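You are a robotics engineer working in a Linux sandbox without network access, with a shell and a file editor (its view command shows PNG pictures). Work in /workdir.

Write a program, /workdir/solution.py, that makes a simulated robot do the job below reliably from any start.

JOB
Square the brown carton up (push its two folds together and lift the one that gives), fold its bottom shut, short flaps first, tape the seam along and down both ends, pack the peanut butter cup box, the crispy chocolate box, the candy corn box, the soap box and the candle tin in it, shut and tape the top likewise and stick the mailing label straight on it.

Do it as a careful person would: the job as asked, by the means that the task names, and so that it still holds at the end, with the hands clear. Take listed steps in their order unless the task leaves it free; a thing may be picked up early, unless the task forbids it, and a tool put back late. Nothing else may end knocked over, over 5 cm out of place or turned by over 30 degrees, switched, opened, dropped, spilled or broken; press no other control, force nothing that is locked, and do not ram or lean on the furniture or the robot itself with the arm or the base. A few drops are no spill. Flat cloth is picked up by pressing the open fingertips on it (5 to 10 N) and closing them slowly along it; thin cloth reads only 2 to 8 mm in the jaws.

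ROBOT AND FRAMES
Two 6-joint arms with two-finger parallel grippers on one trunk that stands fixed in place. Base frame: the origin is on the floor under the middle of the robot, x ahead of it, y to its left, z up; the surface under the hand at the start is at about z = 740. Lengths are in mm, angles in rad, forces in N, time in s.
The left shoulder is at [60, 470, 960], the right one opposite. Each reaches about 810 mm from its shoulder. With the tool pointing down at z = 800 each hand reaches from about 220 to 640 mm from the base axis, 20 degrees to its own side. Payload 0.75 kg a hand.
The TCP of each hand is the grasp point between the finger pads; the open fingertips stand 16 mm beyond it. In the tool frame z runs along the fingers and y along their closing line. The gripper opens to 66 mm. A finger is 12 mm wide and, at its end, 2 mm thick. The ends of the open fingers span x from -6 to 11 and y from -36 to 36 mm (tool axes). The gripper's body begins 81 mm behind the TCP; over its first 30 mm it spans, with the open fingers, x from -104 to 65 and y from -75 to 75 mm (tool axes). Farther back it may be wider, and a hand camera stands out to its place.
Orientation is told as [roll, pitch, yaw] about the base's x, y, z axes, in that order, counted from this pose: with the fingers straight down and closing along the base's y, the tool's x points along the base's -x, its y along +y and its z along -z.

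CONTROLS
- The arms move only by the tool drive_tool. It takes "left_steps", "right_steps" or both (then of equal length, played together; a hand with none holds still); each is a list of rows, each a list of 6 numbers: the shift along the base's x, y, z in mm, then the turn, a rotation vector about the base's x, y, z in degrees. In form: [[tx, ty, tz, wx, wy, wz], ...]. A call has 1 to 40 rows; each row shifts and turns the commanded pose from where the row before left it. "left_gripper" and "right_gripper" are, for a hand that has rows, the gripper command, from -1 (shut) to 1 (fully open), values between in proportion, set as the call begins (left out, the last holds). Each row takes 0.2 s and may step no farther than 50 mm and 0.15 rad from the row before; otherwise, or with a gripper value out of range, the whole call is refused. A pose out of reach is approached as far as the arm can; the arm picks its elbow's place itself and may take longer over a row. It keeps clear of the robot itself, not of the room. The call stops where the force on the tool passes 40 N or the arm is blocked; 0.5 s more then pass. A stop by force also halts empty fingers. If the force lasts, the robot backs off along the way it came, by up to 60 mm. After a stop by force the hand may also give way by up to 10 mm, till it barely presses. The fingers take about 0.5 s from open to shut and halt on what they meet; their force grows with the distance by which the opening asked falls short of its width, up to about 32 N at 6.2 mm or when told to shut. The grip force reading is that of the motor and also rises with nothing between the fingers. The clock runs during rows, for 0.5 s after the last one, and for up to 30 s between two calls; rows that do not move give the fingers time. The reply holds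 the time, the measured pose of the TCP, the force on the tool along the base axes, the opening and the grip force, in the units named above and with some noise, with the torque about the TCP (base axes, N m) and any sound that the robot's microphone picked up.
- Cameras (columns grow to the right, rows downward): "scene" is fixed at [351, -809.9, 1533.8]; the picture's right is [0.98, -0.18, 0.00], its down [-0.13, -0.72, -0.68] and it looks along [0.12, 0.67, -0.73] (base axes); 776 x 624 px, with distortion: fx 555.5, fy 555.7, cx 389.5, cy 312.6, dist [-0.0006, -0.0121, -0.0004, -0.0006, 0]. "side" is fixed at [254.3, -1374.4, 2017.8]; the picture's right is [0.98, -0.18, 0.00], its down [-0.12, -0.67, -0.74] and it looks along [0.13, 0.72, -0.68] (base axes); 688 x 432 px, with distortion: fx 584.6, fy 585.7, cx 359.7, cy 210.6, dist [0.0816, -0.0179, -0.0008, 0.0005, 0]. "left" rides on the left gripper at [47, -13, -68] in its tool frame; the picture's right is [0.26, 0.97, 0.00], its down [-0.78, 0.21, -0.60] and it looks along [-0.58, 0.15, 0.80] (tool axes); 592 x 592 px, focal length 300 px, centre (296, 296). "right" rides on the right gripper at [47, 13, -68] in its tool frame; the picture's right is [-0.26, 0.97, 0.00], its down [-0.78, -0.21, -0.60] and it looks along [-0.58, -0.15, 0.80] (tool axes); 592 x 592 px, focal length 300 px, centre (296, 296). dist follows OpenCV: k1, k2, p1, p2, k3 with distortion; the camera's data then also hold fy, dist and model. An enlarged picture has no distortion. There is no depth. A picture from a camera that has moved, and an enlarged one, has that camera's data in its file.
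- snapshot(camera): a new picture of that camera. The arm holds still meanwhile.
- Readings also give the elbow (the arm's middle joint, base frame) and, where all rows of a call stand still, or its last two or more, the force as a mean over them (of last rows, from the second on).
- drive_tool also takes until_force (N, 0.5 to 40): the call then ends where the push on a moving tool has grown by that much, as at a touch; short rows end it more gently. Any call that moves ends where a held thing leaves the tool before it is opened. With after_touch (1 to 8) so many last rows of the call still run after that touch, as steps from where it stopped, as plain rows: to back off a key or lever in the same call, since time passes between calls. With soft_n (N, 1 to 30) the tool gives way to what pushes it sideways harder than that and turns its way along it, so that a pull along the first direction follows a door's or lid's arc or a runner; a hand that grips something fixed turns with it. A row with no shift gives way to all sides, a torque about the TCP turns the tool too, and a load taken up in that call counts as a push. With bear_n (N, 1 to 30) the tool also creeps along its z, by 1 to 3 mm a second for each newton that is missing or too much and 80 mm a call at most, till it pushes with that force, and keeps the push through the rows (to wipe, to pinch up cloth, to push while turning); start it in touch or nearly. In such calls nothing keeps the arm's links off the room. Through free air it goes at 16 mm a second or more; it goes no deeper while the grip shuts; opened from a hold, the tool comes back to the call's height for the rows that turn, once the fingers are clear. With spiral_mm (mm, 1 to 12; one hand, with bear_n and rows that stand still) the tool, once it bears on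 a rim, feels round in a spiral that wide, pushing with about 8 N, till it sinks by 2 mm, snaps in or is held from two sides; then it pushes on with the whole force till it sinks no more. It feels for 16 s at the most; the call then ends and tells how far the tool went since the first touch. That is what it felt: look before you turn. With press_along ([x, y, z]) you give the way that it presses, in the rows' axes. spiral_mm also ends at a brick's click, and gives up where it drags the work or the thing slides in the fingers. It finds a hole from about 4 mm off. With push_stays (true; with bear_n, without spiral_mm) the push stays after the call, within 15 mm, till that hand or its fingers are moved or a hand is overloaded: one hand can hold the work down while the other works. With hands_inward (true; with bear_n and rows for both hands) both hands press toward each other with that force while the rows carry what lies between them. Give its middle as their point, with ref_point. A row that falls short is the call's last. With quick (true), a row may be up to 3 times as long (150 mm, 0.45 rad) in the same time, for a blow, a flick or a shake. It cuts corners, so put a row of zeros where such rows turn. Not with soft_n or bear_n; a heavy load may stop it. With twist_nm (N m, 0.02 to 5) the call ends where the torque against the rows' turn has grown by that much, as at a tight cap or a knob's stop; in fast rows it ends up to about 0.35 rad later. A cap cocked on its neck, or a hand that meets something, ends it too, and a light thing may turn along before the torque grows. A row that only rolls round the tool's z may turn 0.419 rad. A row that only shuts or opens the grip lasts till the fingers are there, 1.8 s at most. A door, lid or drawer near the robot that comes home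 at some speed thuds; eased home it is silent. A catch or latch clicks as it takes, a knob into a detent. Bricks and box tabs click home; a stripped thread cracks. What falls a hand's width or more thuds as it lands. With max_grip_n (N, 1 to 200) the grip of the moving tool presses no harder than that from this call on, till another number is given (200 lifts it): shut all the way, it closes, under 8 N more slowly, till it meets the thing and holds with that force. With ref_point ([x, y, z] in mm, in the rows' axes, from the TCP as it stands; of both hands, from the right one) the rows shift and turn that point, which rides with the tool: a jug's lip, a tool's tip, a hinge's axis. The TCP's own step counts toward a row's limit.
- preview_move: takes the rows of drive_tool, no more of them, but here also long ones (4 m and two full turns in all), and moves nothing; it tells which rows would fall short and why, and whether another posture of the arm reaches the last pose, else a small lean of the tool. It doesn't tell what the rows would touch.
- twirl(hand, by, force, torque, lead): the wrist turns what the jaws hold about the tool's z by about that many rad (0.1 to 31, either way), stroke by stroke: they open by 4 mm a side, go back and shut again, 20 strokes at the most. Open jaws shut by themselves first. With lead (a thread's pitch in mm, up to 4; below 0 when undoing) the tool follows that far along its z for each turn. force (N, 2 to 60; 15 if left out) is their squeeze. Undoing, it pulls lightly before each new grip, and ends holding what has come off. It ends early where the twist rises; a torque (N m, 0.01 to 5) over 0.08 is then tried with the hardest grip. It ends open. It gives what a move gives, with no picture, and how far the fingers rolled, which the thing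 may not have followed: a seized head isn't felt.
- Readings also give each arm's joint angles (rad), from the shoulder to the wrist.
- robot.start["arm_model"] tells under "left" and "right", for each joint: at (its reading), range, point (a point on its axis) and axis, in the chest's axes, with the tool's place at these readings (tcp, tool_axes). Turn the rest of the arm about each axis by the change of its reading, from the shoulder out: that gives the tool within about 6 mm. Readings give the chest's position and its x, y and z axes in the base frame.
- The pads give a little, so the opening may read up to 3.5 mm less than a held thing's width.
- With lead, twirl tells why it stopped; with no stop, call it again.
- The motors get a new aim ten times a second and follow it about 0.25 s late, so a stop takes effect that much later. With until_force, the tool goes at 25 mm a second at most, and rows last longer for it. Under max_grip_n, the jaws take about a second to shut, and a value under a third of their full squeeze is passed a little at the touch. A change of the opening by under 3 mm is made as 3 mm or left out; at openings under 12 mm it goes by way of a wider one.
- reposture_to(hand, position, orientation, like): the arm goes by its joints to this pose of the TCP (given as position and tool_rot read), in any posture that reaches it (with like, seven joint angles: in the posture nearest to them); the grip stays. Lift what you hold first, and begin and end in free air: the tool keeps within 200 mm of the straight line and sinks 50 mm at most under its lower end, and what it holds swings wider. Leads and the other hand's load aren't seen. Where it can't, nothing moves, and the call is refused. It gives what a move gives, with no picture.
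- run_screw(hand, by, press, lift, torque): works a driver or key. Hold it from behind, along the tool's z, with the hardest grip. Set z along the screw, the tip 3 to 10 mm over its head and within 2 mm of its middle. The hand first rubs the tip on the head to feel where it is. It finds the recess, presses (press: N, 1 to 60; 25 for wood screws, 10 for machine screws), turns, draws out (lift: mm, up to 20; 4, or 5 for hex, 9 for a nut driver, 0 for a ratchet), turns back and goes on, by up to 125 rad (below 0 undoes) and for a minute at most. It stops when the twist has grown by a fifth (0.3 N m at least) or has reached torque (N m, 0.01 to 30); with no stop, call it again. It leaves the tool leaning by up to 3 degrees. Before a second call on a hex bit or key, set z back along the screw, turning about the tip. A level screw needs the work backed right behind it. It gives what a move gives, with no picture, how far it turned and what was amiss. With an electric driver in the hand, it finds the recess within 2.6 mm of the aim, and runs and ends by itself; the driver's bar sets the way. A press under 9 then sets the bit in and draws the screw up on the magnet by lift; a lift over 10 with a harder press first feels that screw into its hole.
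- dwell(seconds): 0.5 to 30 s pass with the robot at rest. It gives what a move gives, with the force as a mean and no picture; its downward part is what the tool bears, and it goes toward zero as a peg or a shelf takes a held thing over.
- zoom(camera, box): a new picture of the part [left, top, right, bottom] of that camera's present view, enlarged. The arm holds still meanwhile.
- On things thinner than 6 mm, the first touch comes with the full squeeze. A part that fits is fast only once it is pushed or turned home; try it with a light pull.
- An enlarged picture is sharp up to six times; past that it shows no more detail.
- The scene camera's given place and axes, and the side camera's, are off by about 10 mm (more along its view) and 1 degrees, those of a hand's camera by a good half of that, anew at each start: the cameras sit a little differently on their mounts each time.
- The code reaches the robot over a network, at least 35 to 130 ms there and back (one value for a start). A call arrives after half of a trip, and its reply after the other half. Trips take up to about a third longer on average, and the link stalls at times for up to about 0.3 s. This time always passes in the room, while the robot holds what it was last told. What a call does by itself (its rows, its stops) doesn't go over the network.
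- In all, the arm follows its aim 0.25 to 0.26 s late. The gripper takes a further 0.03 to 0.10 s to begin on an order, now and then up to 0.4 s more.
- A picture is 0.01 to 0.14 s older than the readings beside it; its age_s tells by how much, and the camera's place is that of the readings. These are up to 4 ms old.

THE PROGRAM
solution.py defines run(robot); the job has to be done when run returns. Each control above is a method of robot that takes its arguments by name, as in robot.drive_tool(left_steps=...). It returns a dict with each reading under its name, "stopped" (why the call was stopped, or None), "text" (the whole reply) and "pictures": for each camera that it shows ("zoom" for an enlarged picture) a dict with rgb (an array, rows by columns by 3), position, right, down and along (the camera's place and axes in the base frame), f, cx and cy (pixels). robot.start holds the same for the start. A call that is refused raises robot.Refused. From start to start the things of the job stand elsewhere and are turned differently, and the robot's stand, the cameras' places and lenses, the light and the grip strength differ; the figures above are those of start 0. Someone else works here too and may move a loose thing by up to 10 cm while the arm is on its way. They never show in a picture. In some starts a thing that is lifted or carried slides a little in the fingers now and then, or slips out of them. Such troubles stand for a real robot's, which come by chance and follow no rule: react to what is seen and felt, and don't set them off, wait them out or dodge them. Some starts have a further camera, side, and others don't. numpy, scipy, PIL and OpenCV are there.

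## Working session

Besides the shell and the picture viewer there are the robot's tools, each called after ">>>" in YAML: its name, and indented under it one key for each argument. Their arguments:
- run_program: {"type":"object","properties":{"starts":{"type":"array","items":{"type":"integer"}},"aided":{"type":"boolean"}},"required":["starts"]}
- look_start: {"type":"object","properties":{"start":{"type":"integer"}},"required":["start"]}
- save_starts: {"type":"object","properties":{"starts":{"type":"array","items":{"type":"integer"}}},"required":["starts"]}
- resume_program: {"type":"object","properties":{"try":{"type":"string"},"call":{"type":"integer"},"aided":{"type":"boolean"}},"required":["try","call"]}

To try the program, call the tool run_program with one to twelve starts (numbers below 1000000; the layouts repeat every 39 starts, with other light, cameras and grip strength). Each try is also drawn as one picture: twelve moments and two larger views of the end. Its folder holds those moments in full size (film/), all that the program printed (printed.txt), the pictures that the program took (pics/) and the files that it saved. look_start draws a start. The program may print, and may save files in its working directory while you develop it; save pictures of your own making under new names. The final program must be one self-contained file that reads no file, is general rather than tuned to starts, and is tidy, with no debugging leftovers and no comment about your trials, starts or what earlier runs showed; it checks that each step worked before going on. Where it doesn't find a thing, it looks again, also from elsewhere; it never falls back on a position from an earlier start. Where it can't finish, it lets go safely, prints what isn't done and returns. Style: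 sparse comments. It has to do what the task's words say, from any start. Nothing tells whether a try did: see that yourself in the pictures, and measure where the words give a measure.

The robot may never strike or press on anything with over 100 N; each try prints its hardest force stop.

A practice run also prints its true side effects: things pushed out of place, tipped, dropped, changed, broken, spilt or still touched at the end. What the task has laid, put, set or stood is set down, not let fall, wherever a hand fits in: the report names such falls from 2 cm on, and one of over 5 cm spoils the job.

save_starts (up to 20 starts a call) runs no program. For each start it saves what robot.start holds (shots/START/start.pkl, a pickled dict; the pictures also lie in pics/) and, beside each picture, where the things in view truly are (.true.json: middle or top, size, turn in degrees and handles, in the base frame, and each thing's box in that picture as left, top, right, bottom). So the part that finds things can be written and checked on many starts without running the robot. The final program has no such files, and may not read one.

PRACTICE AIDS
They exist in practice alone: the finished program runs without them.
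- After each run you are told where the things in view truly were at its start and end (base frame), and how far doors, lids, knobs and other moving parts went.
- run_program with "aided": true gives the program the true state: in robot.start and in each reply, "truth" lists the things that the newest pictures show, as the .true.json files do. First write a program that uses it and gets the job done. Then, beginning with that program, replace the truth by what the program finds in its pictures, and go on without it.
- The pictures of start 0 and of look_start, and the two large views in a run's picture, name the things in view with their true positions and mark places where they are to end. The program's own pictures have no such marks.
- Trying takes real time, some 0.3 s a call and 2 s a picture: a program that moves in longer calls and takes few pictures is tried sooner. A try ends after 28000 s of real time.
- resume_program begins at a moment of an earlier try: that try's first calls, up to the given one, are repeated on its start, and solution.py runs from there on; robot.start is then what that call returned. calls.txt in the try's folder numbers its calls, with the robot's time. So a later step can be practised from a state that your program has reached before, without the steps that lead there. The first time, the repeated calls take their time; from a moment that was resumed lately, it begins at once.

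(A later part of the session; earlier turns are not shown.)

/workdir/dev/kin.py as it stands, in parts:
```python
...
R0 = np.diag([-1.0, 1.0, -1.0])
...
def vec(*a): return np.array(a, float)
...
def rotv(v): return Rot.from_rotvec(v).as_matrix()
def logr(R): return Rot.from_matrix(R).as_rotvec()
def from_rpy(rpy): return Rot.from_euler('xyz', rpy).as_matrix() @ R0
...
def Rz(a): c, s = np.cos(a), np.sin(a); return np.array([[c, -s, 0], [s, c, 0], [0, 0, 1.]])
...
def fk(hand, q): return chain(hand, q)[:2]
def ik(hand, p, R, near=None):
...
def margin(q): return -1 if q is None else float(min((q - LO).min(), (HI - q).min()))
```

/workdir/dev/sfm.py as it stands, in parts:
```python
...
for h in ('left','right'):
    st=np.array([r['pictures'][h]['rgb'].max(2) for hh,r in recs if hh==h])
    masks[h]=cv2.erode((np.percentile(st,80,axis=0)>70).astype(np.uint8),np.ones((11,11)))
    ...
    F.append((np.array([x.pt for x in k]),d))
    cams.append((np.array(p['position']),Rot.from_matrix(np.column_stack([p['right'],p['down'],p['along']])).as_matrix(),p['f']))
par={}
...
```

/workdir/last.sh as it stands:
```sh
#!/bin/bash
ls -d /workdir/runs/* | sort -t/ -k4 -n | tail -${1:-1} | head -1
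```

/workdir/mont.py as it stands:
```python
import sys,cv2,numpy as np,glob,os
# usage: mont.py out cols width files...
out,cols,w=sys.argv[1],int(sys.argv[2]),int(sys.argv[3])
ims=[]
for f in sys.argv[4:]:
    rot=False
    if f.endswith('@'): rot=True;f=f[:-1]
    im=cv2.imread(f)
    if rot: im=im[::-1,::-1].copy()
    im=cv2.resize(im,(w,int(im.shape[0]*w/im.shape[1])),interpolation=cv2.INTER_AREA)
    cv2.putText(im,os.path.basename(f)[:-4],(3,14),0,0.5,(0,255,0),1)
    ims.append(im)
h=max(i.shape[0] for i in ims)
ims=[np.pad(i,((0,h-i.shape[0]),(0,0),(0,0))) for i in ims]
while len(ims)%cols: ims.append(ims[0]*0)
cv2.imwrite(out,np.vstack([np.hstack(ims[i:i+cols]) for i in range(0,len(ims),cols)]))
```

View /workdir/v/a.png

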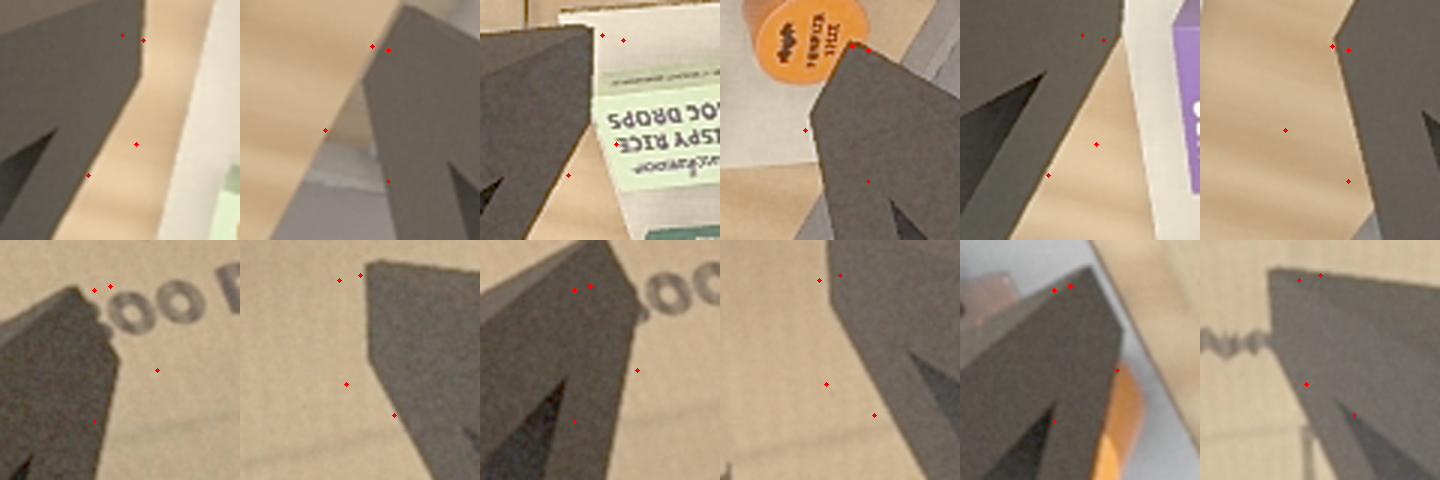

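```bash
cd /workdir; cat > dev/bot.py <<'E'
import sys, time, pickle, os, hashlib
import numpy as np, cv2
from scipy.optimize import least_squares
from kin import *
np.set_printoptions(precision=1, suppress=True, linewidth=220)
HANDS = ('left', 'right')
SIDE = {'left': 1, 'right': -1}
LOG = open('log.txt', 'a')
def log(*a): print(*a, file=LOG, flush=True)
MOUNT_R = {h: Rot.from_matrix([[0.2561*s, -0.7757, -0.5768], [0.9666, 0.2055*s, 0.1528*s], [0, -0.5967, 0.8025]]).as_matrix() for h, s in SIDE.items()}
MOUNT_T = {h: vec(47.55, -12.6*s, -67.77) for h, s in SIDE.items()}

class View:
    def __init__(s, pic):
        s.rgb = pic['rgb']; s.C = np.array(pic['position'], float)
        s.R = Rot.from_matrix(np.column_stack([pic['right'], pic['down'], pic['along']])).as_matrix()
        s.f = vec(pic['f'], pic.get('fy', pic['f'])); s.c = vec(pic['cx'], pic['cy']) - 0.5
    def project(s, P):
        c = (np.asarray(P) - s.C) @ s.R
        return c[..., :2] / np.maximum(c[..., 2:], 1e-3) * s.f + s.c
    def local(s, uv):
        d = (np.asarray(uv, float) - s.c) / s.f
        d = np.concatenate([d, np.ones(d.shape[:-1] + (1,))], -1)
        return d / np.linalg.norm(d, axis=-1, keepdims=True)
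    def on_plane(s, uv, z):
        d = s.local(uv) @ s.R.T
        return s.C + d * ((z - s.C[2]) / d[..., 2:])

def hand_camera(h, q, cal):
    p, R = fk(h, q + cal[:6])
    return p + R @ (MOUNT_T[h] + cal[6:9]), R @ rotv(cal[9:]) @ MOUNT_R[h]

def skey(r): return hashlib.md5(repr((r['time'], r['left_position'], r['right_position'], r['left_force'])).encode()).hexdigest()[:12]

class Bot:
    def __init__(s, robot):
        s.robot = robot; s.r = robot.start; s.n = 0
        s.cal = {h: np.zeros(12) for h in HANDS}
        s.raw = {h: s.raw_pose(h) for h in HANDS}
        s.cmd = dict(s.raw); s.mem = {}
        f = '/workdir/states/' + skey(s.r)
        if s.r['time'] > 0: s.n, s.cal, s.raw, s.cmd, s.mem = pickle.load(open(f, 'rb'))
    def save(s):
        if 'time' in s.r: pickle.dump((s.n, s.cal, s.raw, s.cmd, s.mem), open('/workdir/states/' + skey(s.r), 'wb'))
    def raw_pose(s, h): return np.array(s.r[h + '_position']), from_rpy(s.r[h + '_tool_rot'])
    def q(s, h): return np.delete(np.array(s.r[h + '_joint angles']), 2)
    def pose(s, h): return fk(h, s.q(h) + s.cal[h][:6])
    def force(s, h): return np.array(s.r[h + '_force'])
    def resync(s, h):
        s.raw[h] = s.raw_pose(h); s.cmd[h] = s.pose(h)
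    def send(s, paths, **kw):
        args = {}; ends = {}
        for h, path in paths.items():
            rows = []; p0, Ra = s.raw[h]; q = s.q(h)
            for p, R in path:
                q = ik(h, p, R, q)
                if margin(q) < 0: raise RuntimeError(f'{h} cannot reach {p} {R[:,2]} {q}')
                p, R = fk(h, q - s.cal[h][:6])
                row = np.r_[(p - p0).round(1), np.degrees(logr(R @ Ra.T)).round(2)]
                rows.append(row.tolist()); p0, Ra = p0 + row[:3], rotv(np.radians(row[3:])) @ Ra
            args[h + '_steps'] = rows; ends[h] = (p0, Ra)
        s.r = s.robot.drive_tool(**args, **kw); s.n += 1
        for h, path in paths.items():
            s.cmd[h] = path[-1]; s.raw[h] = ends[h]
        if s.r['stopped']:
            log('STOP', s.n, s.r['stopped'])
            for h in paths: s.resync(h)
        for k in s.r:
            if 'sound' in k or 'hear' in k or 'micro' in k: log('SOUND', s.n, k, s.r[k])
        s.save()
        return s.r
    def follow(s, speed=30, turn=0.1, **tg):
        kw = {k: tg.pop(k) for k in list(tg) if k not in HANDS}
        paths = {h: [] for h in tg}; last = {h: s.cmd[h] for h in tg}
        for i in range(len(next(iter(tg.values())))):
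            n = 1
            for h in tg:
                p, R = tg[h][i]
                n = max(n, np.linalg.norm(p - last[h][0]) / speed, np.linalg.norm(logr(R @ last[h][1].T)) / turn)
            n = int(np.ceil(n - 1e-6))
            for h in tg:
                p, R = tg[h][i]; p0, Ra = last[h]; w = logr(R @ Ra.T)
                paths[h] += [(p0 + (p - p0) * t, rotv(w * t) @ Ra) for t in np.arange(1, n + 1) / n]; last[h] = (p, R)
        for i in range(0, len(paths[h]), 40):
            s.send({h: v[i:i + 40] for h, v in paths.items()}, **kw)
            if s.r['stopped']: break
        return s.r['stopped']
    def go(s, **tg): return s.follow(**{k: [v] if k in HANDS else v for k, v in tg.items()})
    def shift(s, h, d, **kw): return s.go(**{h: (s.cmd[h][0] + d, s.cmd[h][1])}, **kw)
    def grip(s, h, v, n=1, **kw): s.send({h: [s.cmd[h]] * n}, **{h + '_gripper': v}, **kw)
    def look(s, h):
        r = s.robot.snapshot(camera=h); s.n += 1
        s.truth = r.get('truth')
        v = View(r['pictures'][h]); R = v.R @ MOUNT_R[h].T
        v.hand, v.q = h, ik(h, v.C - R @ MOUNT_T[h], R, s.q(h))
        v.C, v.R = hand_camera(h, v.q, s.cal[h])
        return v
    def status(s, tag=''):
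        t = f'[{s.n}] {tag} t={s.r["time"]}'
        for h in HANDS:
            p, R = s.pose(h)
            t += f' | {h[0]} {p} e{p - s.cmd[h][0]} F{s.force(h)} o{s.r[h + "_opening"]}'
        log(t)
    def peek(s, tag='', cam='scene', at=(430, 0, 830), r=330, show=True):
        v = View(s.mem['cams'][cam]); c = v.project(vec(*at)); k = r * v.f[0] / np.linalg.norm(vec(*at) - v.C)
        H, W = s.mem['cams'][cam]['shape'][:2]
        box = [int(max(0, c[0] - k)), int(max(0, c[1] - k * .8)), int(min(W, c[0] + k)), int(min(H, c[1] + k * .8))]
        r = s.robot.zoom(camera=cam, box=box); s.n += 1
        s.mem['k'] = s.mem.get('k', 0) + 1
        cv2.imwrite(f'p{s.n:03d}_{tag}.png', r['pictures']['zoom']['rgb'][:, :, ::-1])
        s.truth = r.get('truth')
        if show and s.truth: s.show()
    def show(s):
        o = []
        for t in s.truth:
            n = t['name'].replace('brown carton', 'C').replace(' flap', '').replace('bottom', 'B').replace('top', 'T')
            if 'now' in t: o.append(f"{n[2:]}={t['now']:.0f}")
            elif n in ('C', 'black tape gun', 'mailing label'): o.append(f"{n} {t['centre']} y{t['yaw']} t{t['tilt']}")
        log('     ', ', '.join(sorted(o)))
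    def thing(s, name): return next((t for t in s.truth if t['name'] == name), None)

def calibrate(b):
    b.mem['cams'] = {c: {**{k: v for k, v in p.items() if k != 'rgb'}, 'rgb': None, 'shape': p['rgb'].shape} for c, p in b.robot.start['pictures'].items()}
    views = []
    stations = [((400, 330, 1010), (0, 0, 0)), ((420, 400, 960), (-28, 12, -35)), ((430, 190, 970), (-25, -18, -10)),
                ((350, 260, 1050), (18, -10, -55)), ((470, 250, 950), (10, 15, 25)), ((400, 150, 1030), (-35, -5, -60))]
    for p, w in stations:
        b.go(**{h: (vec(*p) * (1, SIDE[h], 1), Rz(np.radians(w[2] * SIDE[h])) @ rotv(np.radians((w[0] * SIDE[h], w[1], 0))) @ R0) for h in HANDS}, speed=40, turn=0.14)
        views += [b.look(h) for h in HANDS]
    pickle.dump(views, open('calviews.pkl', 'wb'))
    b.cal = solve_calibration(views)
    for h in HANDS: b.cmd[h] = fk(h, ik(h, *b.raw[h], b.q(h)) + b.cal[h][:6])
    for v in views: v.C, v.R = hand_camera(v.hand, v.q, b.cal[v.hand])
    return views

def solve_calibration(views):
    sift = cv2.SIFT_create(1200, contrastThreshold=0.02); feats = []
    for v in views:
        bright = np.median([u.rgb.max(2) for u in views if u.hand == v.hand], axis=0)
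        mask = cv2.erode((bright > 0.5 * np.percentile(bright, 75)).astype(np.uint8), np.ones((11, 11)))
        k, d = sift.detectAndCompute(cv2.cvtColor(v.rgb, cv2.COLOR_RGB2GRAY), mask)
        feats.append((v.local([x.pt for x in k]), d))
    rows = []
    for i, (ra, da) in enumerate(feats):
        for j, (rb, db) in enumerate(feats[:i]):
            good = [m for m, n in cv2.BFMatcher().knnMatch(da, db, k=2) if m.distance < 0.7 * n.distance]
            rows += [np.r_[i, j, ra[m.queryIdx], rb[m.trainIdx]] for m in good]
    rows = np.array(rows)
    spread = np.tile(np.r_[np.radians([1.5, 0.5, 0.5, 3, 1.5, 1.5]), 3, 3, 3, np.radians([0.4] * 3)], 2)
    def unpack(x): return dict(zip(HANDS, (x * spread).reshape(2, 12)))
    def misfit(x):
        cal = unpack(x); cams = [hand_camera(v.hand, v.q, cal[v.hand]) for v in views]
        C, R = np.array([c[0] for c in cams]), np.array([c[1] for c in cams])
        i, j = rows[:, 0].astype(int), rows[:, 1].astype(int)
        a, c = np.einsum('nij,nj->ni', R[i], rows[:, 2:5]), np.einsum('nij,nj->ni', R[j], rows[:, 5:])
        na, nc = np.cross(C[j] - C[i], a), np.cross(C[j] - C[i], c)
        return 300 * (na * c).sum(1) / np.sqrt((na ** 2 + nc ** 2).sum(1))
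    x = np.zeros(24)
    for scale in (12, 6, 3, 1.5, 0.7, 0.4, 0.4):
        w = 1 / (1 + (misfit(x) / scale) ** 2) / scale / 2
        x = least_squares(lambda x: np.r_[misfit(x) * w, x], x, max_nfev=6).x
    e = np.abs(misfit(x)); log('calib', len(e), (e < 1).sum(), np.median(e[e < 1]).round(2))
    for h, c in unpack(x).items(): log(h, np.degrees(c[:6]).round(2), c[6:9], np.degrees(c[9:]).round(2))
    return unpack(x)
E
mkdir -p states; cat > solution.py <<'E'
import sys; sys.path.insert(0,'/workdir/dev')
from bot import *
def run(robot):
    b=Bot(robot)
    calibrate(b)
    b.go(left=(vec(380,330,1000),R0),right=(vec(380,-330,1000),R0)); b.status('home')
E
```

```text
(no output)
```

>>> run_program:
  starts: [24,16]
  aided: true

```text
start 24: the program ran to its end; ended at 21 s after 19 calls; force stops 0; side effects: none; picture: runs/007_start24/film.png
truly, at the start (base frame, mm): brown carton middle [439.0, 75.0, 742.0], turned -90.0 degrees; peanut butter cup box middle [592.0, 317.0, 760.0], turned -72.0 degrees; brown carton inside top [394.0, 75.0, 828.0], turned -90.0 degrees; crispy chocolate box middle [504.0, 288.0, 759.0], turned -70.0 degrees; candy corn box middle [550.0, 445.0, 761.0], turned -75.0 degrees; soap box middle [463.0, 412.0, 761.0], turned -72.0 degrees; candle tin middle [471.0, 512.0, 764.0], turned -162.0 degrees; mailing label middle [464.0, -469.0, 821.0], turned -90.0 degrees; brown carton back bottom flap middle [345.0, -95.0, 752.0], turned to 0.0 degrees (shut 90.0, open 0.0); brown carton front bottom flap middle [345.0, 75.0, 742.0], turned to 0.0 degrees (shut 90.0, open 0.0); brown carton back wall middle [439.0, -95.0, 752.0], turned to 178.0 degrees (shut 90.0, open 0.0); brown carton left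 bottom flap middle [349.0, 110.0, 749.0], turned to 0.0 degrees (shut 90.0, open 0.0); brown carton left wall middle [439.0, 110.0, 749.0], turned to 2.0 degrees (shut 90.0, open 0.0); brown carton back top flap middle [533.0, -95.0, 752.0], turned to 0.0 degrees (shut 90.0, open 0.0); brown carton front top flap middle [533.0, 75.0, 742.0], turned to 0.0 degrees (shut 90.0, open 0.0); brown carton right top flap middle [529.0, -130.0, 745.0], turned to -0.0 degrees (shut 90.0, open 0.0)
truly, at the end (base frame, mm): brown carton middle [439.0, 75.0, 742.0], turned -90.0 degrees; peanut butter cup box middle [592.0, 317.0, 760.0], turned -72.0 degrees; brown carton inside top [394.0, 75.0, 828.0], turned -90.0 degrees; crispy chocolate box middle [504.0, 288.0, 759.0], turned -70.0 degrees; candy corn box middle [550.0, 445.0, 761.0], turned -75.0 degrees; soap box middle [463.0, 412.0, 761.0], turned -72.0 degrees; candle tin middle [471.0, 512.0, 764.0], turned -162.0 degrees; mailing label middle [464.0, -469.0, 821.0], turned -90.0 degrees; black tape gun middle [458.0, -326.0, 775.0], turned 0.0 degrees; tool board middle [459.0, -395.0, 743.0], turned -90.0 degrees; label feeder middle [490.0, -469.0, 783.0], turned -90.0 degrees; treat board middle [520.0, 393.0, 743.0], turned -162.0 degrees; brown carton right bottom flap middle [349.0, -130.0, 745.0], turned to -0.0 degrees (shut 90.0, open 0.0); brown carton right wall middle [439.0, -130.0, 745.0], turned to 2.0 degrees (shut 90.0, open 0.0); brown carton left bottom flap middle [349.0, 110.0, 749.0], turned to 0.0 degrees (shut 90.0, open 0.0); brown carton left wall middle [439.0, 110.0, 749.0], turned to 2.0 degrees (shut 90.0, open 0.0)
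truly, parts that move: brown carton back bottom flap turns from 90 (shut) to 0 (open) degrees: 0 at the start, 0 to 0 on the way, 0 at the end; brown carton front bottom flap turns from 90 (shut) to 0 (open) degrees: 0 at the start, 0 to 0 on the way, 0 at the end; brown carton back wall turns from 90 (shut) to 0 (open) degrees: 178 at the start, 178 to 178 on the way, 178 at the end; brown carton left bottom flap turns from 90 (shut) to 0 (open) degrees: 0 at the start, 0 to 0 on the way, 0 at the end; brown carton left wall turns from 90 (shut) to 0 (open) degrees: 2 at the start, 2 to 2 on the way, 2 at the end; brown carton back top flap turns from 90 (shut) to 0 (open) degrees: 0 at the start, 0 to 0 on the way, 0 at the end; brown carton front top flap turns from 90 (shut) to 0 (open) degrees: 0 at the start, 0 to 0 on the way, 0 at the end; brown carton right top flap turns from 90 (shut) to 0 (open) degrees: -0 at the start, -0 to -0 on the way, -0 at the end

start 16: the program ran to its end; ended at 23 s after 19 calls; force stops 0; side effects: none; picture: runs/007_start16/film.png
truly, at the start (base frame, mm): brown carton middle [439.0, 75.0, 742.0], turned -90.0 degrees; peanut butter cup box middle [611.0, 437.0, 760.0], turned -6.0 degrees; brown carton inside top [394.0, 75.0, 828.0], turned -90.0 degrees; crispy chocolate box middle [601.0, 345.0, 759.0], turned -4.0 degrees; candy corn box middle [477.0, 452.0, 761.0], turned -9.0 degrees; soap box middle [472.0, 359.0, 761.0], turned -6.0 degrees; candle tin middle [384.0, 408.0, 764.0], turned -96.0 degrees; mailing label middle [464.0, -469.0, 821.0], turned -90.0 degrees; brown carton back bottom flap middle [345.0, -95.0, 752.0], turned to 0.0 degrees (shut 90.0, open 0.0); brown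 carton front bottom flap middle [345.0, 75.0, 742.0], turned to 0.0 degrees (shut 90.0, open 0.0); brown carton left bottom flap middle [349.0, 110.0, 749.0], turned to 0.0 degrees (shut 90.0, open 0.0); brown carton back wall middle [439.0, -95.0, 752.0], turned to 178.0 degrees (shut 90.0, open 0.0); brown carton right bottom flap middle [349.0, -130.0, 745.0], turned to -0.0 degrees (shut 90.0, open 0.0); brown carton left wall middle [439.0, 110.0, 749.0], turned to 2.0 degrees (shut 90.0, open 0.0); brown carton right wall middle [439.0, -130.0, 745.0], turned to 2.0 degrees (shut 90.0, open 0.0); brown carton back top flap middle [533.0, -95.0, 752.0], turned to 0.0 degrees (shut 90.0, open 0.0)
truly, at the end (base frame, mm): brown carton middle [439.0, 75.0, 742.0], turned -90.0 degrees; peanut butter cup box middle [611.0, 437.0, 760.0], turned -6.0 degrees; brown carton inside top [394.0, 75.0, 828.0], turned -90.0 degrees; crispy chocolate box middle [601.0, 345.0, 759.0], turned -4.0 degrees; candy corn box middle [477.0, 452.0, 761.0], turned -9.0 degrees; soap box middle [472.0, 359.0, 761.0], turned -6.0 degrees; candle tin middle [384.0, 408.0, 764.0], turned -96.0 degrees; mailing label middle [464.0, -469.0, 821.0], turned -90.0 degrees; black tape gun middle [458.0, -326.0, 775.0], turned 0.0 degrees; tool board middle [459.0, -395.0, 743.0], turned -90.0 degrees; label feeder middle [490.0, -469.0, 783.0], turned -90.0 degrees; treat board middle [512.0, 403.0, 743.0], turned -96.0 degrees; brown carton right bottom flap middle [349.0, -130.0, 745.0], turned to -0.0 degrees (shut 90.0, open 0.0); brown carton left bottom flap middle [349.0, 110.0, 749.0], turned to 0.0 degrees (shut 90.0, open 0.0); brown carton right wall middle [439.0, -130.0,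 745.0], turned to 2.0 degrees (shut 90.0, open 0.0); brown carton left wall middle [439.0, 110.0, 749.0], turned to 2.0 degrees (shut 90.0, open 0.0)
truly, parts that move: brown carton back bottom flap turns from 90 (shut) to 0 (open) degrees: 0 at the start, 0 to 0 on the way, 0 at the end; brown carton front bottom flap turns from 90 (shut) to 0 (open) degrees: 0 at the start, 0 to 0 on the way, 0 at the end; brown carton left bottom flap turns from 90 (shut) to 0 (open) degrees: 0 at the start, 0 to 0 on the way, 0 at the end; brown carton back wall turns from 90 (shut) to 0 (open) degrees: 178 at the start, 178 to 178 on the way, 178 at the end; brown carton right bottom flap turns from 90 (shut) to 0 (open) degrees: -0 at the start, -0 to -0 on the way, -0 at the end; brown carton left wall turns from 90 (shut) to 0 (open) degrees: 2 at the start, 2 to 2 on the way, 2 at the end; brown carton right wall turns from 90 (shut) to 0 (open) degrees: 2 at the start, 2 to 2 on the way, 2 at the end; brown carton back top flap turns from 90 (shut) to 0 (open) degrees: 0 at the start, 0 to 0 on the way, 0 at the end
```

```bash
cd /workdir; for D in $(./last.sh 2) $(./last.sh); do echo $D; cat $D/log.txt; done; python3 mont.py v/a.png 6 300 $(ls $D/pics/*left.png | tail -6) $(ls $D/pics/*right.png | tail -6)
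```

```text
/workdir/runs/007_start16
calib 2960 1503 0.15
left [ 0.2  0.1 -0.1 -0.7  0.1  0.3] [-2.9 -0.   1.6] [ 0.1 -0.1 -0. ]
right [-0.6 -0.   0.   2.4 -0.4 -1.4] [-1.2 -1.   6.7] [-0.2 -0.4 -0.1]
[19] home t=23.4 | l [380.9 327.9 995.8] e[ 0.9 -2.1 -4.2] F[ 4.1 -1.9  0.8] o66.0 | r [ 380.8 -326.7 1003.7] e[0.8 3.3 3.7] F[4.6 2.6 0.6] o66.0
/workdir/runs/007_start24
calib 2429 1175 0.18
left [ 1.3  0.2 -0.5 -2.9 -0.2  0.4] [-0.1  2.5  1.6] [-0.1  0.5 -0.1]
right [-1.8 -0.2  0.2  4.   1.  -1.7] [-0.3 -1.5 -3.1] [ 0.4 -0.5 -0.1]
[19] home t=21.4 | l [380.2 327.8 995.7] e[ 0.2 -2.2 -4.3] F[ 4.3 -1.9  0.9] o66.0 | r [ 380.7 -326.5 1003.7] e[0.7 3.5 3.7] F[4.4 2.  0.4] o66.0
```

View /workdir/v/a.png

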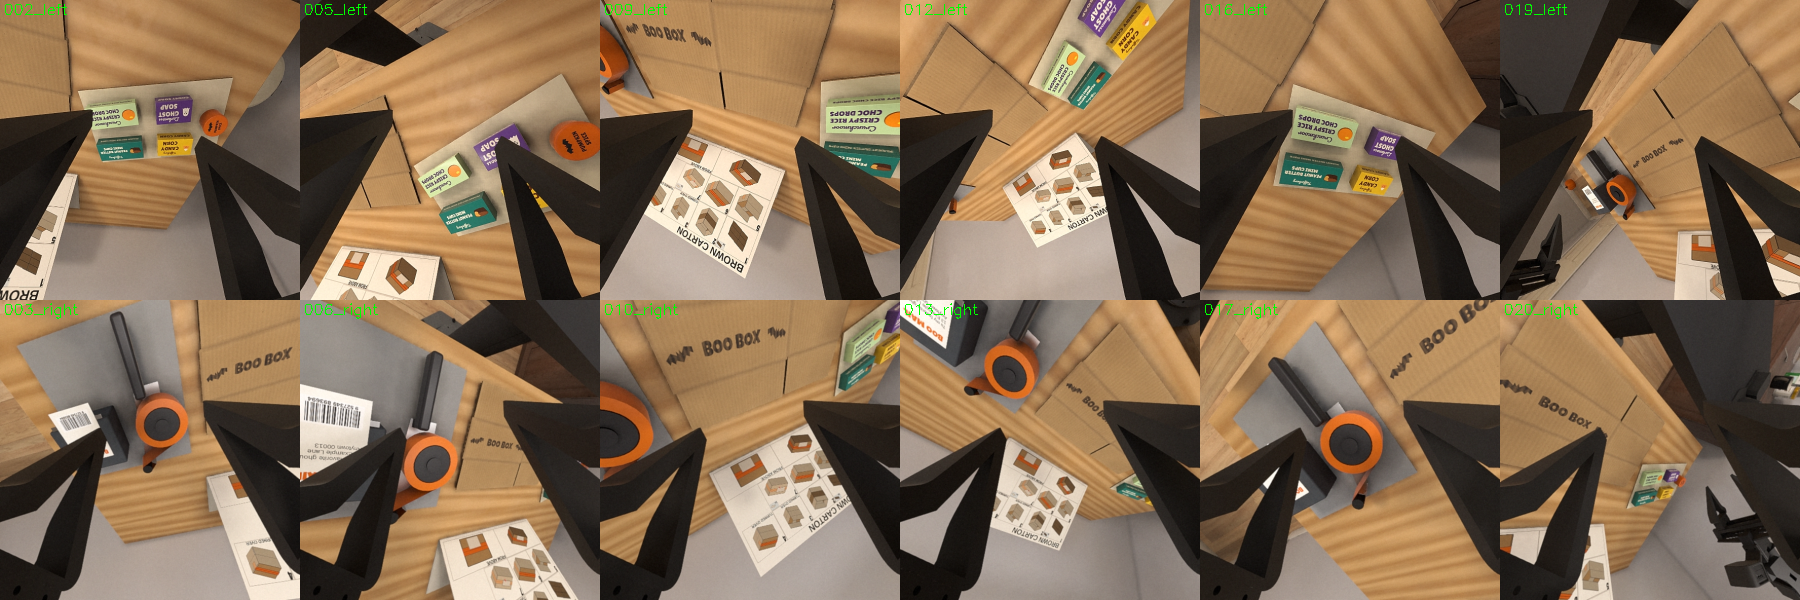

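```bash
cd /workdir; cat > dev/off.py <<'E'
import sys,os; sys.path.insert(0,'/workdir/dev'); os.makedirs('/tmp/o',exist_ok=True); os.chdir('/tmp/o')
from bot import *
import glob,json
def loadcal(D):
    views=pickle.load(open(D+'/calviews.pkl','rb'));cal=solve_calibration(views)
    for v in views: v.C,v.R=hand_camera(v.hand,v.q,cal[v.hand])
    return views,cal
def ortho(v,z,x0,x1,y0,y1,k=1.0,grid=50):
    xs=np.arange(x0,x1,1/k);ys=np.arange(y1,y0,-1/k);Xg,Yg=np.meshgrid(xs,ys)
    uv=v.project(np.dstack([Xg,Yg,np.full_like(Xg,z)])).astype(np.float32)
    im=cv2.remap(v.rgb[:,:,::-1].copy(),uv[...,0],uv[...,1],cv2.INTER_CUBIC)
    if grid:
      for x in range(int(np.ceil(x0/grid))*grid,int(x1),grid):
        for y in range(int(np.ceil(y0/grid))*grid,int(y1),grid): cv2.circle(im,(int((x-x0)*k),int((y1-y)*k)),1,(0,255,0),-1)
        cv2.putText(im,str(x),(int((x-x0)*k)-10,10),0,0.35,(0,255,0),1)
      for y in range(int(np.ceil(y0/grid))*grid,int(y1),grid): cv2.putText(im,str(y),(0,int((y1-y)*k)+4),0,0.35,(0,255,0),1)
    return im
E
cat > /tmp/a.py <<'E'
import sys; sys.path.insert(0,'/workdir/dev')
from off import *
views,cal=loadcal('/workdir/runs/007_start24')
a=ortho(views[9],801,290,630,-410,-250,3,20);b=ortho(views[3],801,290,630,-410,-250,3,20)
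cv2.imwrite('/workdir/v/a.png',np.vstack([a,b]))
print(views[9].C,views[3].C)
st=pickle.load(open('/workdir/shots/29/start.pkl','rb'))
st2=pickle.load(open('/workdir/shots/16/start.pkl','rb'))
cv2.imwrite('/workdir/v/b.png',np.hstack([ortho(View(s['pictures']['scene']),740,100,950,-650,650,0.6,100) for s in (st,st2)]))
E
python3 /tmp/a.py
```

```text
[ 454.1 -225.3 1039. ] [ 406.3 -444.5 1045.2]
```

View /workdir/v/a.png

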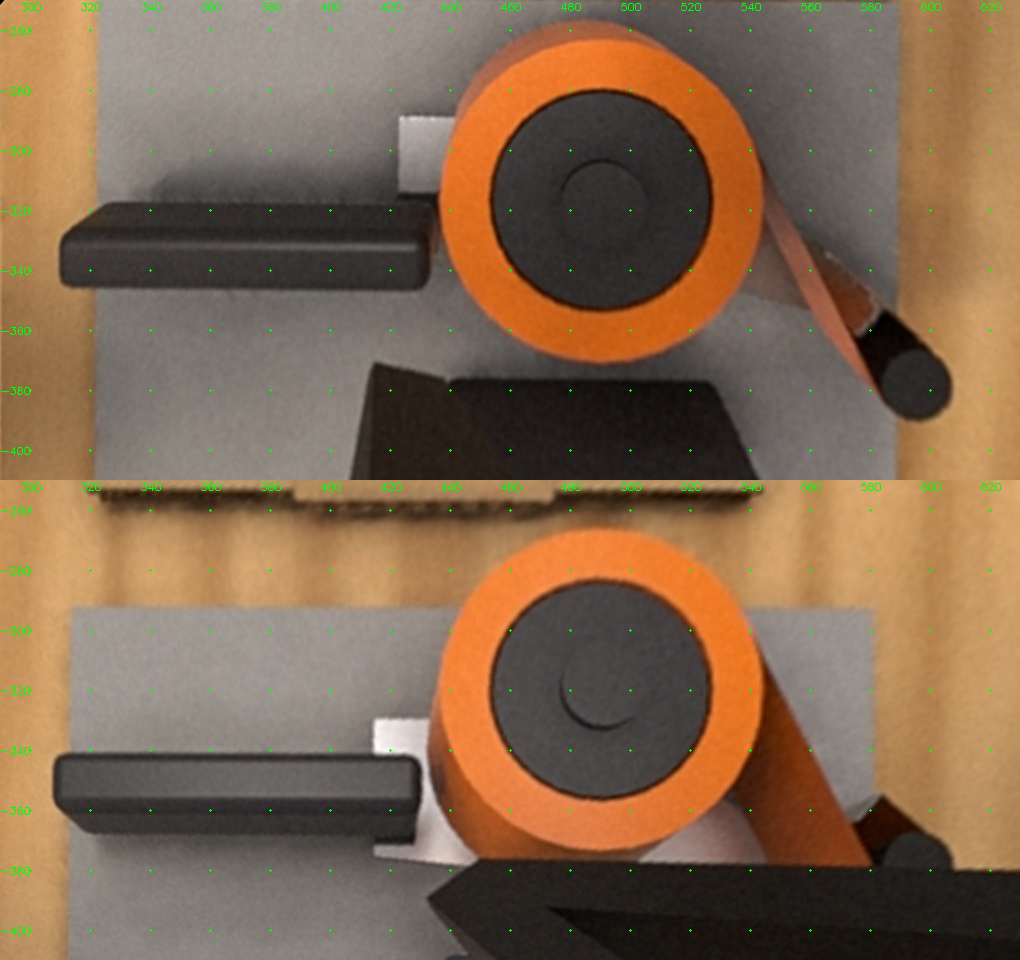

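View /workdir/v/b.png

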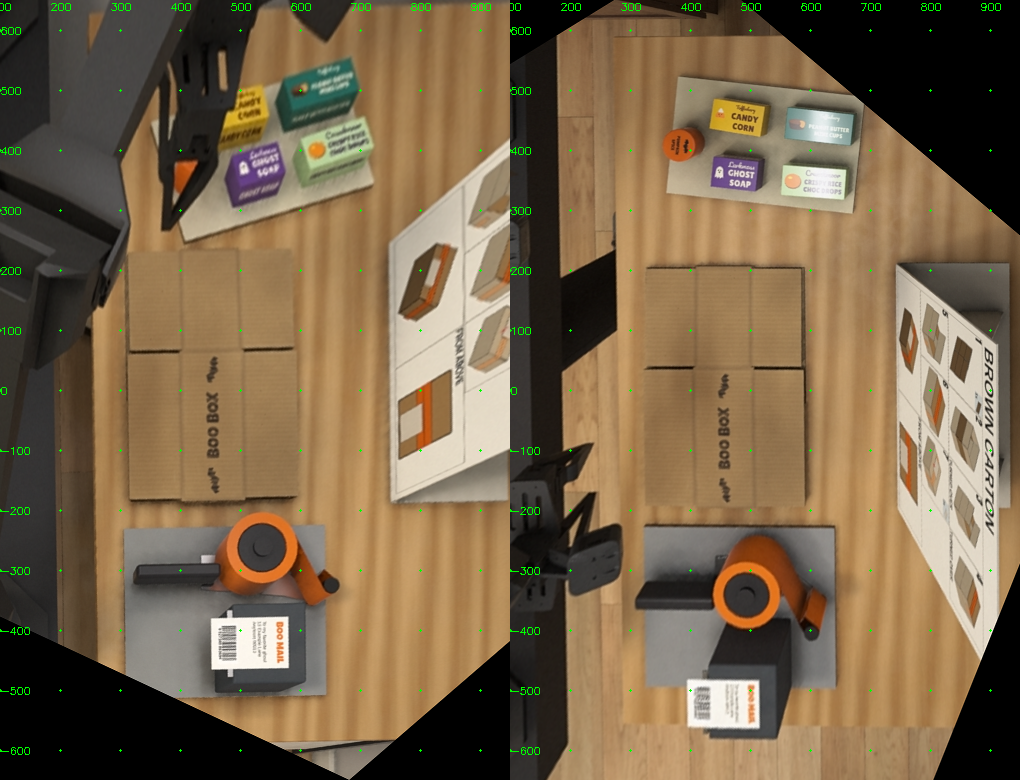

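```bash
cd /workdir
cat > solution.py <<'E'
import sys; sys.path.insert(0,'/workdir/dev')
from bot import *
def tip(p,R): return (p-16*R[:,2],R)
def run(robot):
    b=Bot(robot)
    xc=439
    Rl=aim(vec(0,-np.sin(0.75),-np.cos(0.75)),y=X); Rr=aim(vec(0,np.sin(0.6),-np.cos(0.6)),y=-X)
    log(ik('left',vec(xc,200,760),Rl),ik('right',vec(xc,-220,760),Rr),Rl[:,0],Rr[:,0])
    b.go(left=tip(vec(xc,212,800),Rl),right=tip(vec(xc,-228,830),Rr)); b.status()
    b.go(left=tip(vec(xc,208,741),Rl),right=tip(vec(xc,-226,738),Rr),speed=10); b.status()
    b.go(left=tip(vec(xc,196,741),Rl),right=tip(vec(xc,-208,738),Rr),speed=4); b.status()
    b.peek('touch')
    def arc(a0,a1):
        P=[]
        for a in np.linspace(a0,a1,int(abs(a1-a0)/3)+1)[1:]:
            t=np.radians(a); r=158; off=4
            p=vec(xc,-45-r*np.cos(t)-off*np.sin(t),743+r*np.sin(t)-off*np.cos(t))
            P.append(tip(p,Rr))
        b.follow(right=P); b.status(f'arc{a1}')
    arc(0,15); b.peek('a15')
    arc(15,45); b.peek('a45')
    arc(45,75); b.peek('a75')
    arc(75,95); b.peek('a95')
    arc(95,60); b.peek('b60')
    arc(60,30); b.peek('b30')
E
```

```text
(no output)
```

>>> resume_program:
  try: "007_start16"
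  call: 19
  aided: true

```text
start 16: the program crashed; ended at 23 s after 0 calls; force stops 0; side effects: none; picture: runs/008_start16/film.png
truly, at the start (base frame, mm): brown carton middle [439.0, 75.0, 742.0], turned -90.0 degrees; peanut butter cup box middle [611.0, 437.0, 760.0], turned -6.0 degrees; brown carton inside top [394.0, 75.0, 828.0], turned -90.0 degrees; crispy chocolate box middle [601.0, 345.0, 759.0], turned -4.0 degrees; candy corn box middle [477.0, 452.0, 761.0], turned -9.0 degrees; soap box middle [472.0, 359.0, 761.0], turned -6.0 degrees; candle tin middle [384.0, 408.0, 764.0], turned -96.0 degrees; mailing label middle [464.0, -469.0, 821.0], turned -90.0 degrees; brown carton back bottom flap middle [345.0, -95.0, 752.0], turned to 0.0 degrees (shut 90.0, open 0.0); brown carton front bottom flap middle [345.0, 75.0, 742.0], turned to 0.0 degrees (shut 90.0, open 0.0); brown carton left bottom flap middle [349.0, 110.0, 749.0], turned to 0.0 degrees (shut 90.0, open 0.0); brown carton back wall middle [439.0, -95.0, 752.0], turned to 178.0 degrees (shut 90.0, open 0.0); brown carton right bottom flap middle [349.0, -130.0, 745.0], turned to -0.0 degrees (shut 90.0, open 0.0); brown carton left wall middle [439.0, 110.0, 749.0], turned to 2.0 degrees (shut 90.0, open 0.0); brown carton right wall middle [439.0, -130.0, 745.0], turned to 2.0 degrees (shut 90.0, open 0.0); brown carton back top flap middle [533.0, -95.0, 752.0], turned to 0.0 degrees (shut 90.0, open 0.0)
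truly, at the end (base frame, mm): brown carton middle [439.0, 75.0, 742.0], turned -90.0 degrees; peanut butter cup box middle [611.0, 437.0, 760.0], turned -6.0 degrees; brown carton inside top [394.0, 75.0, 828.0], turned -90.0 degrees; crispy chocolate box middle [601.0, 345.0, 759.0], turned -4.0 degrees; candy corn box middle [477.0, 452.0, 761.0], turned -9.0 degrees; soap box middle [472.0, 359.0, 761.0], turned -6.0 degrees; candle tin middle [384.0, 408.0, 764.0], turned -96.0 degrees; mailing label middle [464.0, -469.0, 821.0], turned -90.0 degrees; black tape gun middle [458.0, -326.0, 775.0], turned 0.0 degrees; tool board middle [459.0, -395.0, 743.0], turned -90.0 degrees; label feeder middle [490.0, -469.0, 783.0], turned -90.0 degrees; treat board middle [512.0, 403.0, 743.0], turned -96.0 degrees; brown carton right bottom flap middle [349.0, -130.0, 745.0], turned to -0.0 degrees (shut 90.0, open 0.0); brown carton left bottom flap middle [349.0, 110.0, 749.0], turned to 0.0 degrees (shut 90.0, open 0.0); brown carton right wall middle [439.0, -130.0, 745.0], turned to 2.0 degrees (shut 90.0, open 0.0); brown carton left wall middle [439.0, 110.0, 749.0], turned to 2.0 degrees (shut 90.0, open 0.0)
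truly, parts that move: brown carton back bottom flap turns from 90 (shut) to 0 (open) degrees: 0 at the start, 0 to 0 on the way, 0 at the end; brown carton front bottom flap turns from 90 (shut) to 0 (open) degrees: 0 at the start, 0 to 0 on the way, 0 at the end; brown carton left bottom flap turns from 90 (shut) to 0 (open) degrees: 0 at the start, 0 to 0 on the way, 0 at the end; brown carton back wall turns from 90 (shut) to 0 (open) degrees: 178 at the start, 178 to 178 on the way, 178 at the end; brown carton right bottom flap turns from 90 (shut) to 0 (open) degrees: -0 at the start, -0 to -0 on the way, -0 at the end; brown carton left wall turns from 90 (shut) to 0 (open) degrees: 2 at the start, 2 to 2 on the way, 2 at the end; brown carton right wall turns from 90 (shut) to 0 (open) degrees: 2 at the start, 2 to 2 on the way, 2 at the end; brown carton back top flap turns from 90 (shut) to 0 (open) degrees: 0 at the start, 0 to 0 on the way, 0 at the end
Traceback (most recent call last):
  File "solution.py", line 5, in run
    b=Bot(robot)
  File "/workdir/dev/bot.py", line 42, in __init__
    if s.r['time'] > 0: s.n, s.cal, s.raw, s.cmd, s.mem = pickle.load(open(f, 'rb'))
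                                                                      ~~~~^^^^^^^^^
FileNotFoundError: [Errno 2] No such file or directory: '/workdir/states/3fab8021f025'
```

```bash
cd /workdir; cat > sh.sh <<'E'
#!/bin/bash
# show last run: log + montage of peeks
D=$(/workdir/last.sh); echo $D; cut -c1-${W:-260} $D/log.txt | tail -${N:-60}; grep -v "^truly" $D/printed.txt | tail -8 | cut -c1-300
F=$(ls $D/p[0-9]*.png 2>/dev/null); [ -n "$F" ] && python3 /workdir/mont.py /workdir/v/a.png ${1:-4} ${2:-400} $F
E
chmod +x sh.sh; ./sh.sh
```

```text
/workdir/runs/008_start16
  File "solution.py", line 5, in run
    b=Bot(robot)
  File "/workdir/dev/bot.py", line 42, in __init__
    if s.r['time'] > 0: s.n, s.cal, s.raw, s.cmd, s.mem = pickle.load(open(f, 'rb'))
                                                                      ~~~~^^^^^^^^^
FileNotFoundError: [Errno 2] No such file or directory: '/workdir/states/3fab8021f025'
```

View /workdir/v/a.png

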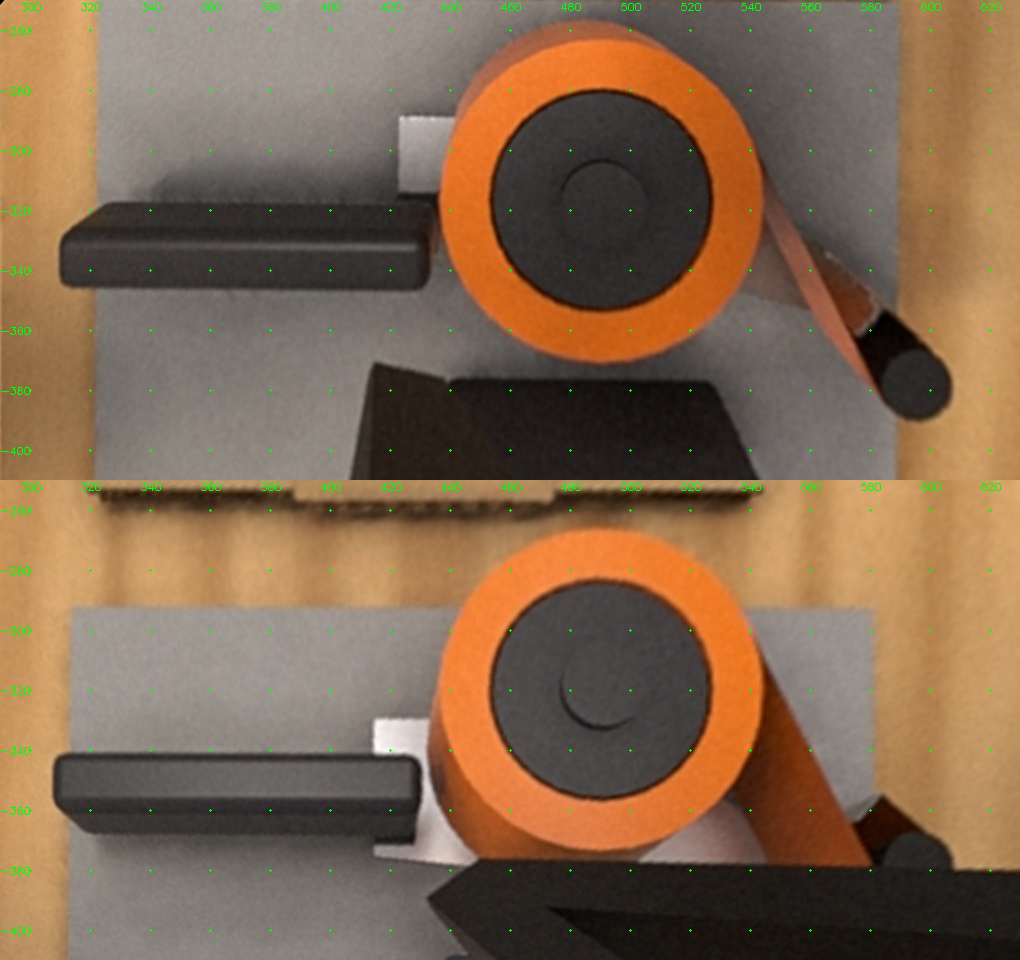

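```bash
cd /workdir; python3 - <<'E'
s=open('dev/bot.py').read()
s=s.replace("""    def __init__(s, robot):
        s.robot = robot; s.r""","""    def __init__(s, robot, run=None, call=0):
        s.robot = robot; s.r""")
s=s.replace("""        f = '/workdir/states/' + skey(s.r)
        if s.r['time'] > 0: s.n, s.cal, s.raw, s.cmd, s.mem = pickle.load(open(f, 'rb'))
""","""        if run:
            s.n, s.cal, s.raw, s.cmd, s.mem = pickle.load(open(f'/workdir/runs/{run}/st/{call}', 'rb'))
            s.status('resumed')
        os.makedirs('st', exist_ok=True)
""")
s=s.replace("open('/workdir/states/' + skey(s.r), 'wb')","open(f'st/{s.n}', 'wb')")
s=s.replace("def skey(r): return hashlib.md5(repr((r['time'], r['left_position'], r['right_position'], r['left_force'])).encode()).hexdigest()[:12]\n","")
open('dev/bot.py','w').write(s)
import glob,pickle,os,shutil
for f in glob.glob('states/*'):
    st=pickle.load(open(f,'rb'))
    if st[0]==19:
        r='007_start16' if st[1]['right'][8]>0 else '007_start24'
        os.makedirs(f'runs/{r}/st',exist_ok=True); shutil.copy(f,f'runs/{r}/st/19'); print(r)
E
rm -rf states; sed -i "s/b=Bot(robot)/b=Bot(robot,'007_start16',19)/" solution.py
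sed -i 's|^F=|python3 -c "import cv2,numpy;cv2.imwrite(\\"/workdir/v/a.png\\",numpy.zeros((8,8,3)))" 2>/dev/null; F=|' sh.sh; cat sh.sh | tail -1 | cut -c1-100
```

```text
007_start24
007_start16
python3 -c "import cv2,numpy;cv2.imwrite(\"/workdir/v/a.png\",numpy.zeros((8,8,3)))" 2>/dev/null; F=
```

>>> resume_program:
  try: "007_start16"
  call: 19
  aided: true

```text
start 16: the program ran to its end; ended at 48 s after 16 calls; force stops 0; side effects: none; picture: runs/009_start16/film.png
truly, at the start (base frame, mm): brown carton middle [439.0, 75.0, 742.0], turned -90.0 degrees; peanut butter cup box middle [611.0, 437.0, 760.0], turned -6.0 degrees; brown carton inside top [394.0, 75.0, 828.0], turned -90.0 degrees; crispy chocolate box middle [601.0, 345.0, 759.0], turned -4.0 degrees; candy corn box middle [477.0, 452.0, 761.0], turned -9.0 degrees; soap box middle [472.0, 359.0, 761.0], turned -6.0 degrees; candle tin middle [384.0, 408.0, 764.0], turned -96.0 degrees; mailing label middle [464.0, -469.0, 821.0], turned -90.0 degrees; brown carton back bottom flap middle [345.0, -95.0, 752.0], turned to 0.0 degrees (shut 90.0, open 0.0); brown carton front bottom flap middle [345.0, 75.0, 742.0], turned to 0.0 degrees (shut 90.0, open 0.0); brown carton left bottom flap middle [349.0, 110.0, 749.0], turned to 0.0 degrees (shut 90.0, open 0.0); brown carton back wall middle [439.0, -95.0, 752.0], turned to 178.0 degrees (shut 90.0, open 0.0); brown carton right bottom flap middle [349.0, -130.0, 745.0], turned to -0.0 degrees (shut 90.0, open 0.0); brown carton left wall middle [439.0, 110.0, 749.0], turned to 2.0 degrees (shut 90.0, open 0.0); brown carton right wall middle [439.0, -130.0, 745.0], turned to 2.0 degrees (shut 90.0, open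 0.0); brown carton back top flap middle [533.0, -95.0, 752.0], turned to 0.0 degrees (shut 90.0, open 0.0)
truly, at the end (base frame, mm): brown carton middle [439.0, 75.0, 742.0], turned -90.0 degrees; peanut butter cup box middle [611.0, 437.0, 760.0], turned -6.0 degrees; brown carton inside top [394.0, 75.0, 828.0], turned -90.0 degrees; crispy chocolate box middle [601.0, 345.0, 759.0], turned -4.0 degrees; candy corn box middle [477.0, 452.0, 761.0], turned -9.0 degrees; soap box middle [472.0, 359.0, 761.0], turned -6.0 degrees; candle tin middle [384.0, 408.0, 764.0], turned -96.0 degrees; mailing label middle [464.0, -469.0, 821.0], turned -90.0 degrees; brown carton left wall middle [439.0, 110.0, 749.0], turned to 2.0 degrees (shut 90.0, open 0.0); brown carton right wall middle [439.0, -130.0, 745.0], turned to 2.0 degrees (shut 90.0, open 0.0); brown carton back wall middle [439.0, -95.0, 752.0], turned to 178.0 degrees (shut 90.0, open 0.0); brown carton left top flap middle [529.0, 110.0, 749.0], turned to 0.0 degrees (shut 90.0, open 0.0); brown carton left bottom flap middle [349.0, 110.0, 749.0], turned to 0.0 degrees (shut 90.0, open 0.0); brown carton right bottom flap middle [349.0, -130.0, 745.0], turned to -0.0 degrees (shut 90.0, open 0.0); brown carton right top flap middle [529.0, -130.0, 745.0], turned to -0.0 degrees (shut 90.0, open 0.0); black tape gun middle [456.0, -326.0, 775.0], turned -1.0 degrees
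truly, parts that move: brown carton back bottom flap turns from 90 (shut) to 0 (open) degrees: 0 at the start, 0 to 0 on the way, 0 at the end; brown carton front bottom flap turns from 90 (shut) to 0 (open) degrees: 0 at the start, 0 to 0 on the way, 0 at the end; brown carton left bottom flap turns from 90 (shut) to 0 (open) degrees: 0 at the start, 0 to 0 on the way, 0 at the end; brown carton back wall turns from 90 (shut) to 0 (open) degrees: 178 at the start, 178 to 178 on the way, 178 at the end; brown carton right bottom flap turns from 90 (shut) to 0 (open) degrees: -0 at the start, -0 to -0 on the way, -0 at the end; brown carton left wall turns from 90 (shut) to 0 (open) degrees: 2 at the start, 2 to 2 on the way, 2 at the end; brown carton right wall turns from 90 (shut) to 0 (open) degrees: 2 at the start, 2 to 2 on the way, 2 at the end; brown carton back top flap turns from 90 (shut) to 0 (open) degrees: 0 at the start, 0 to 0 on the way, 0 at the end
```

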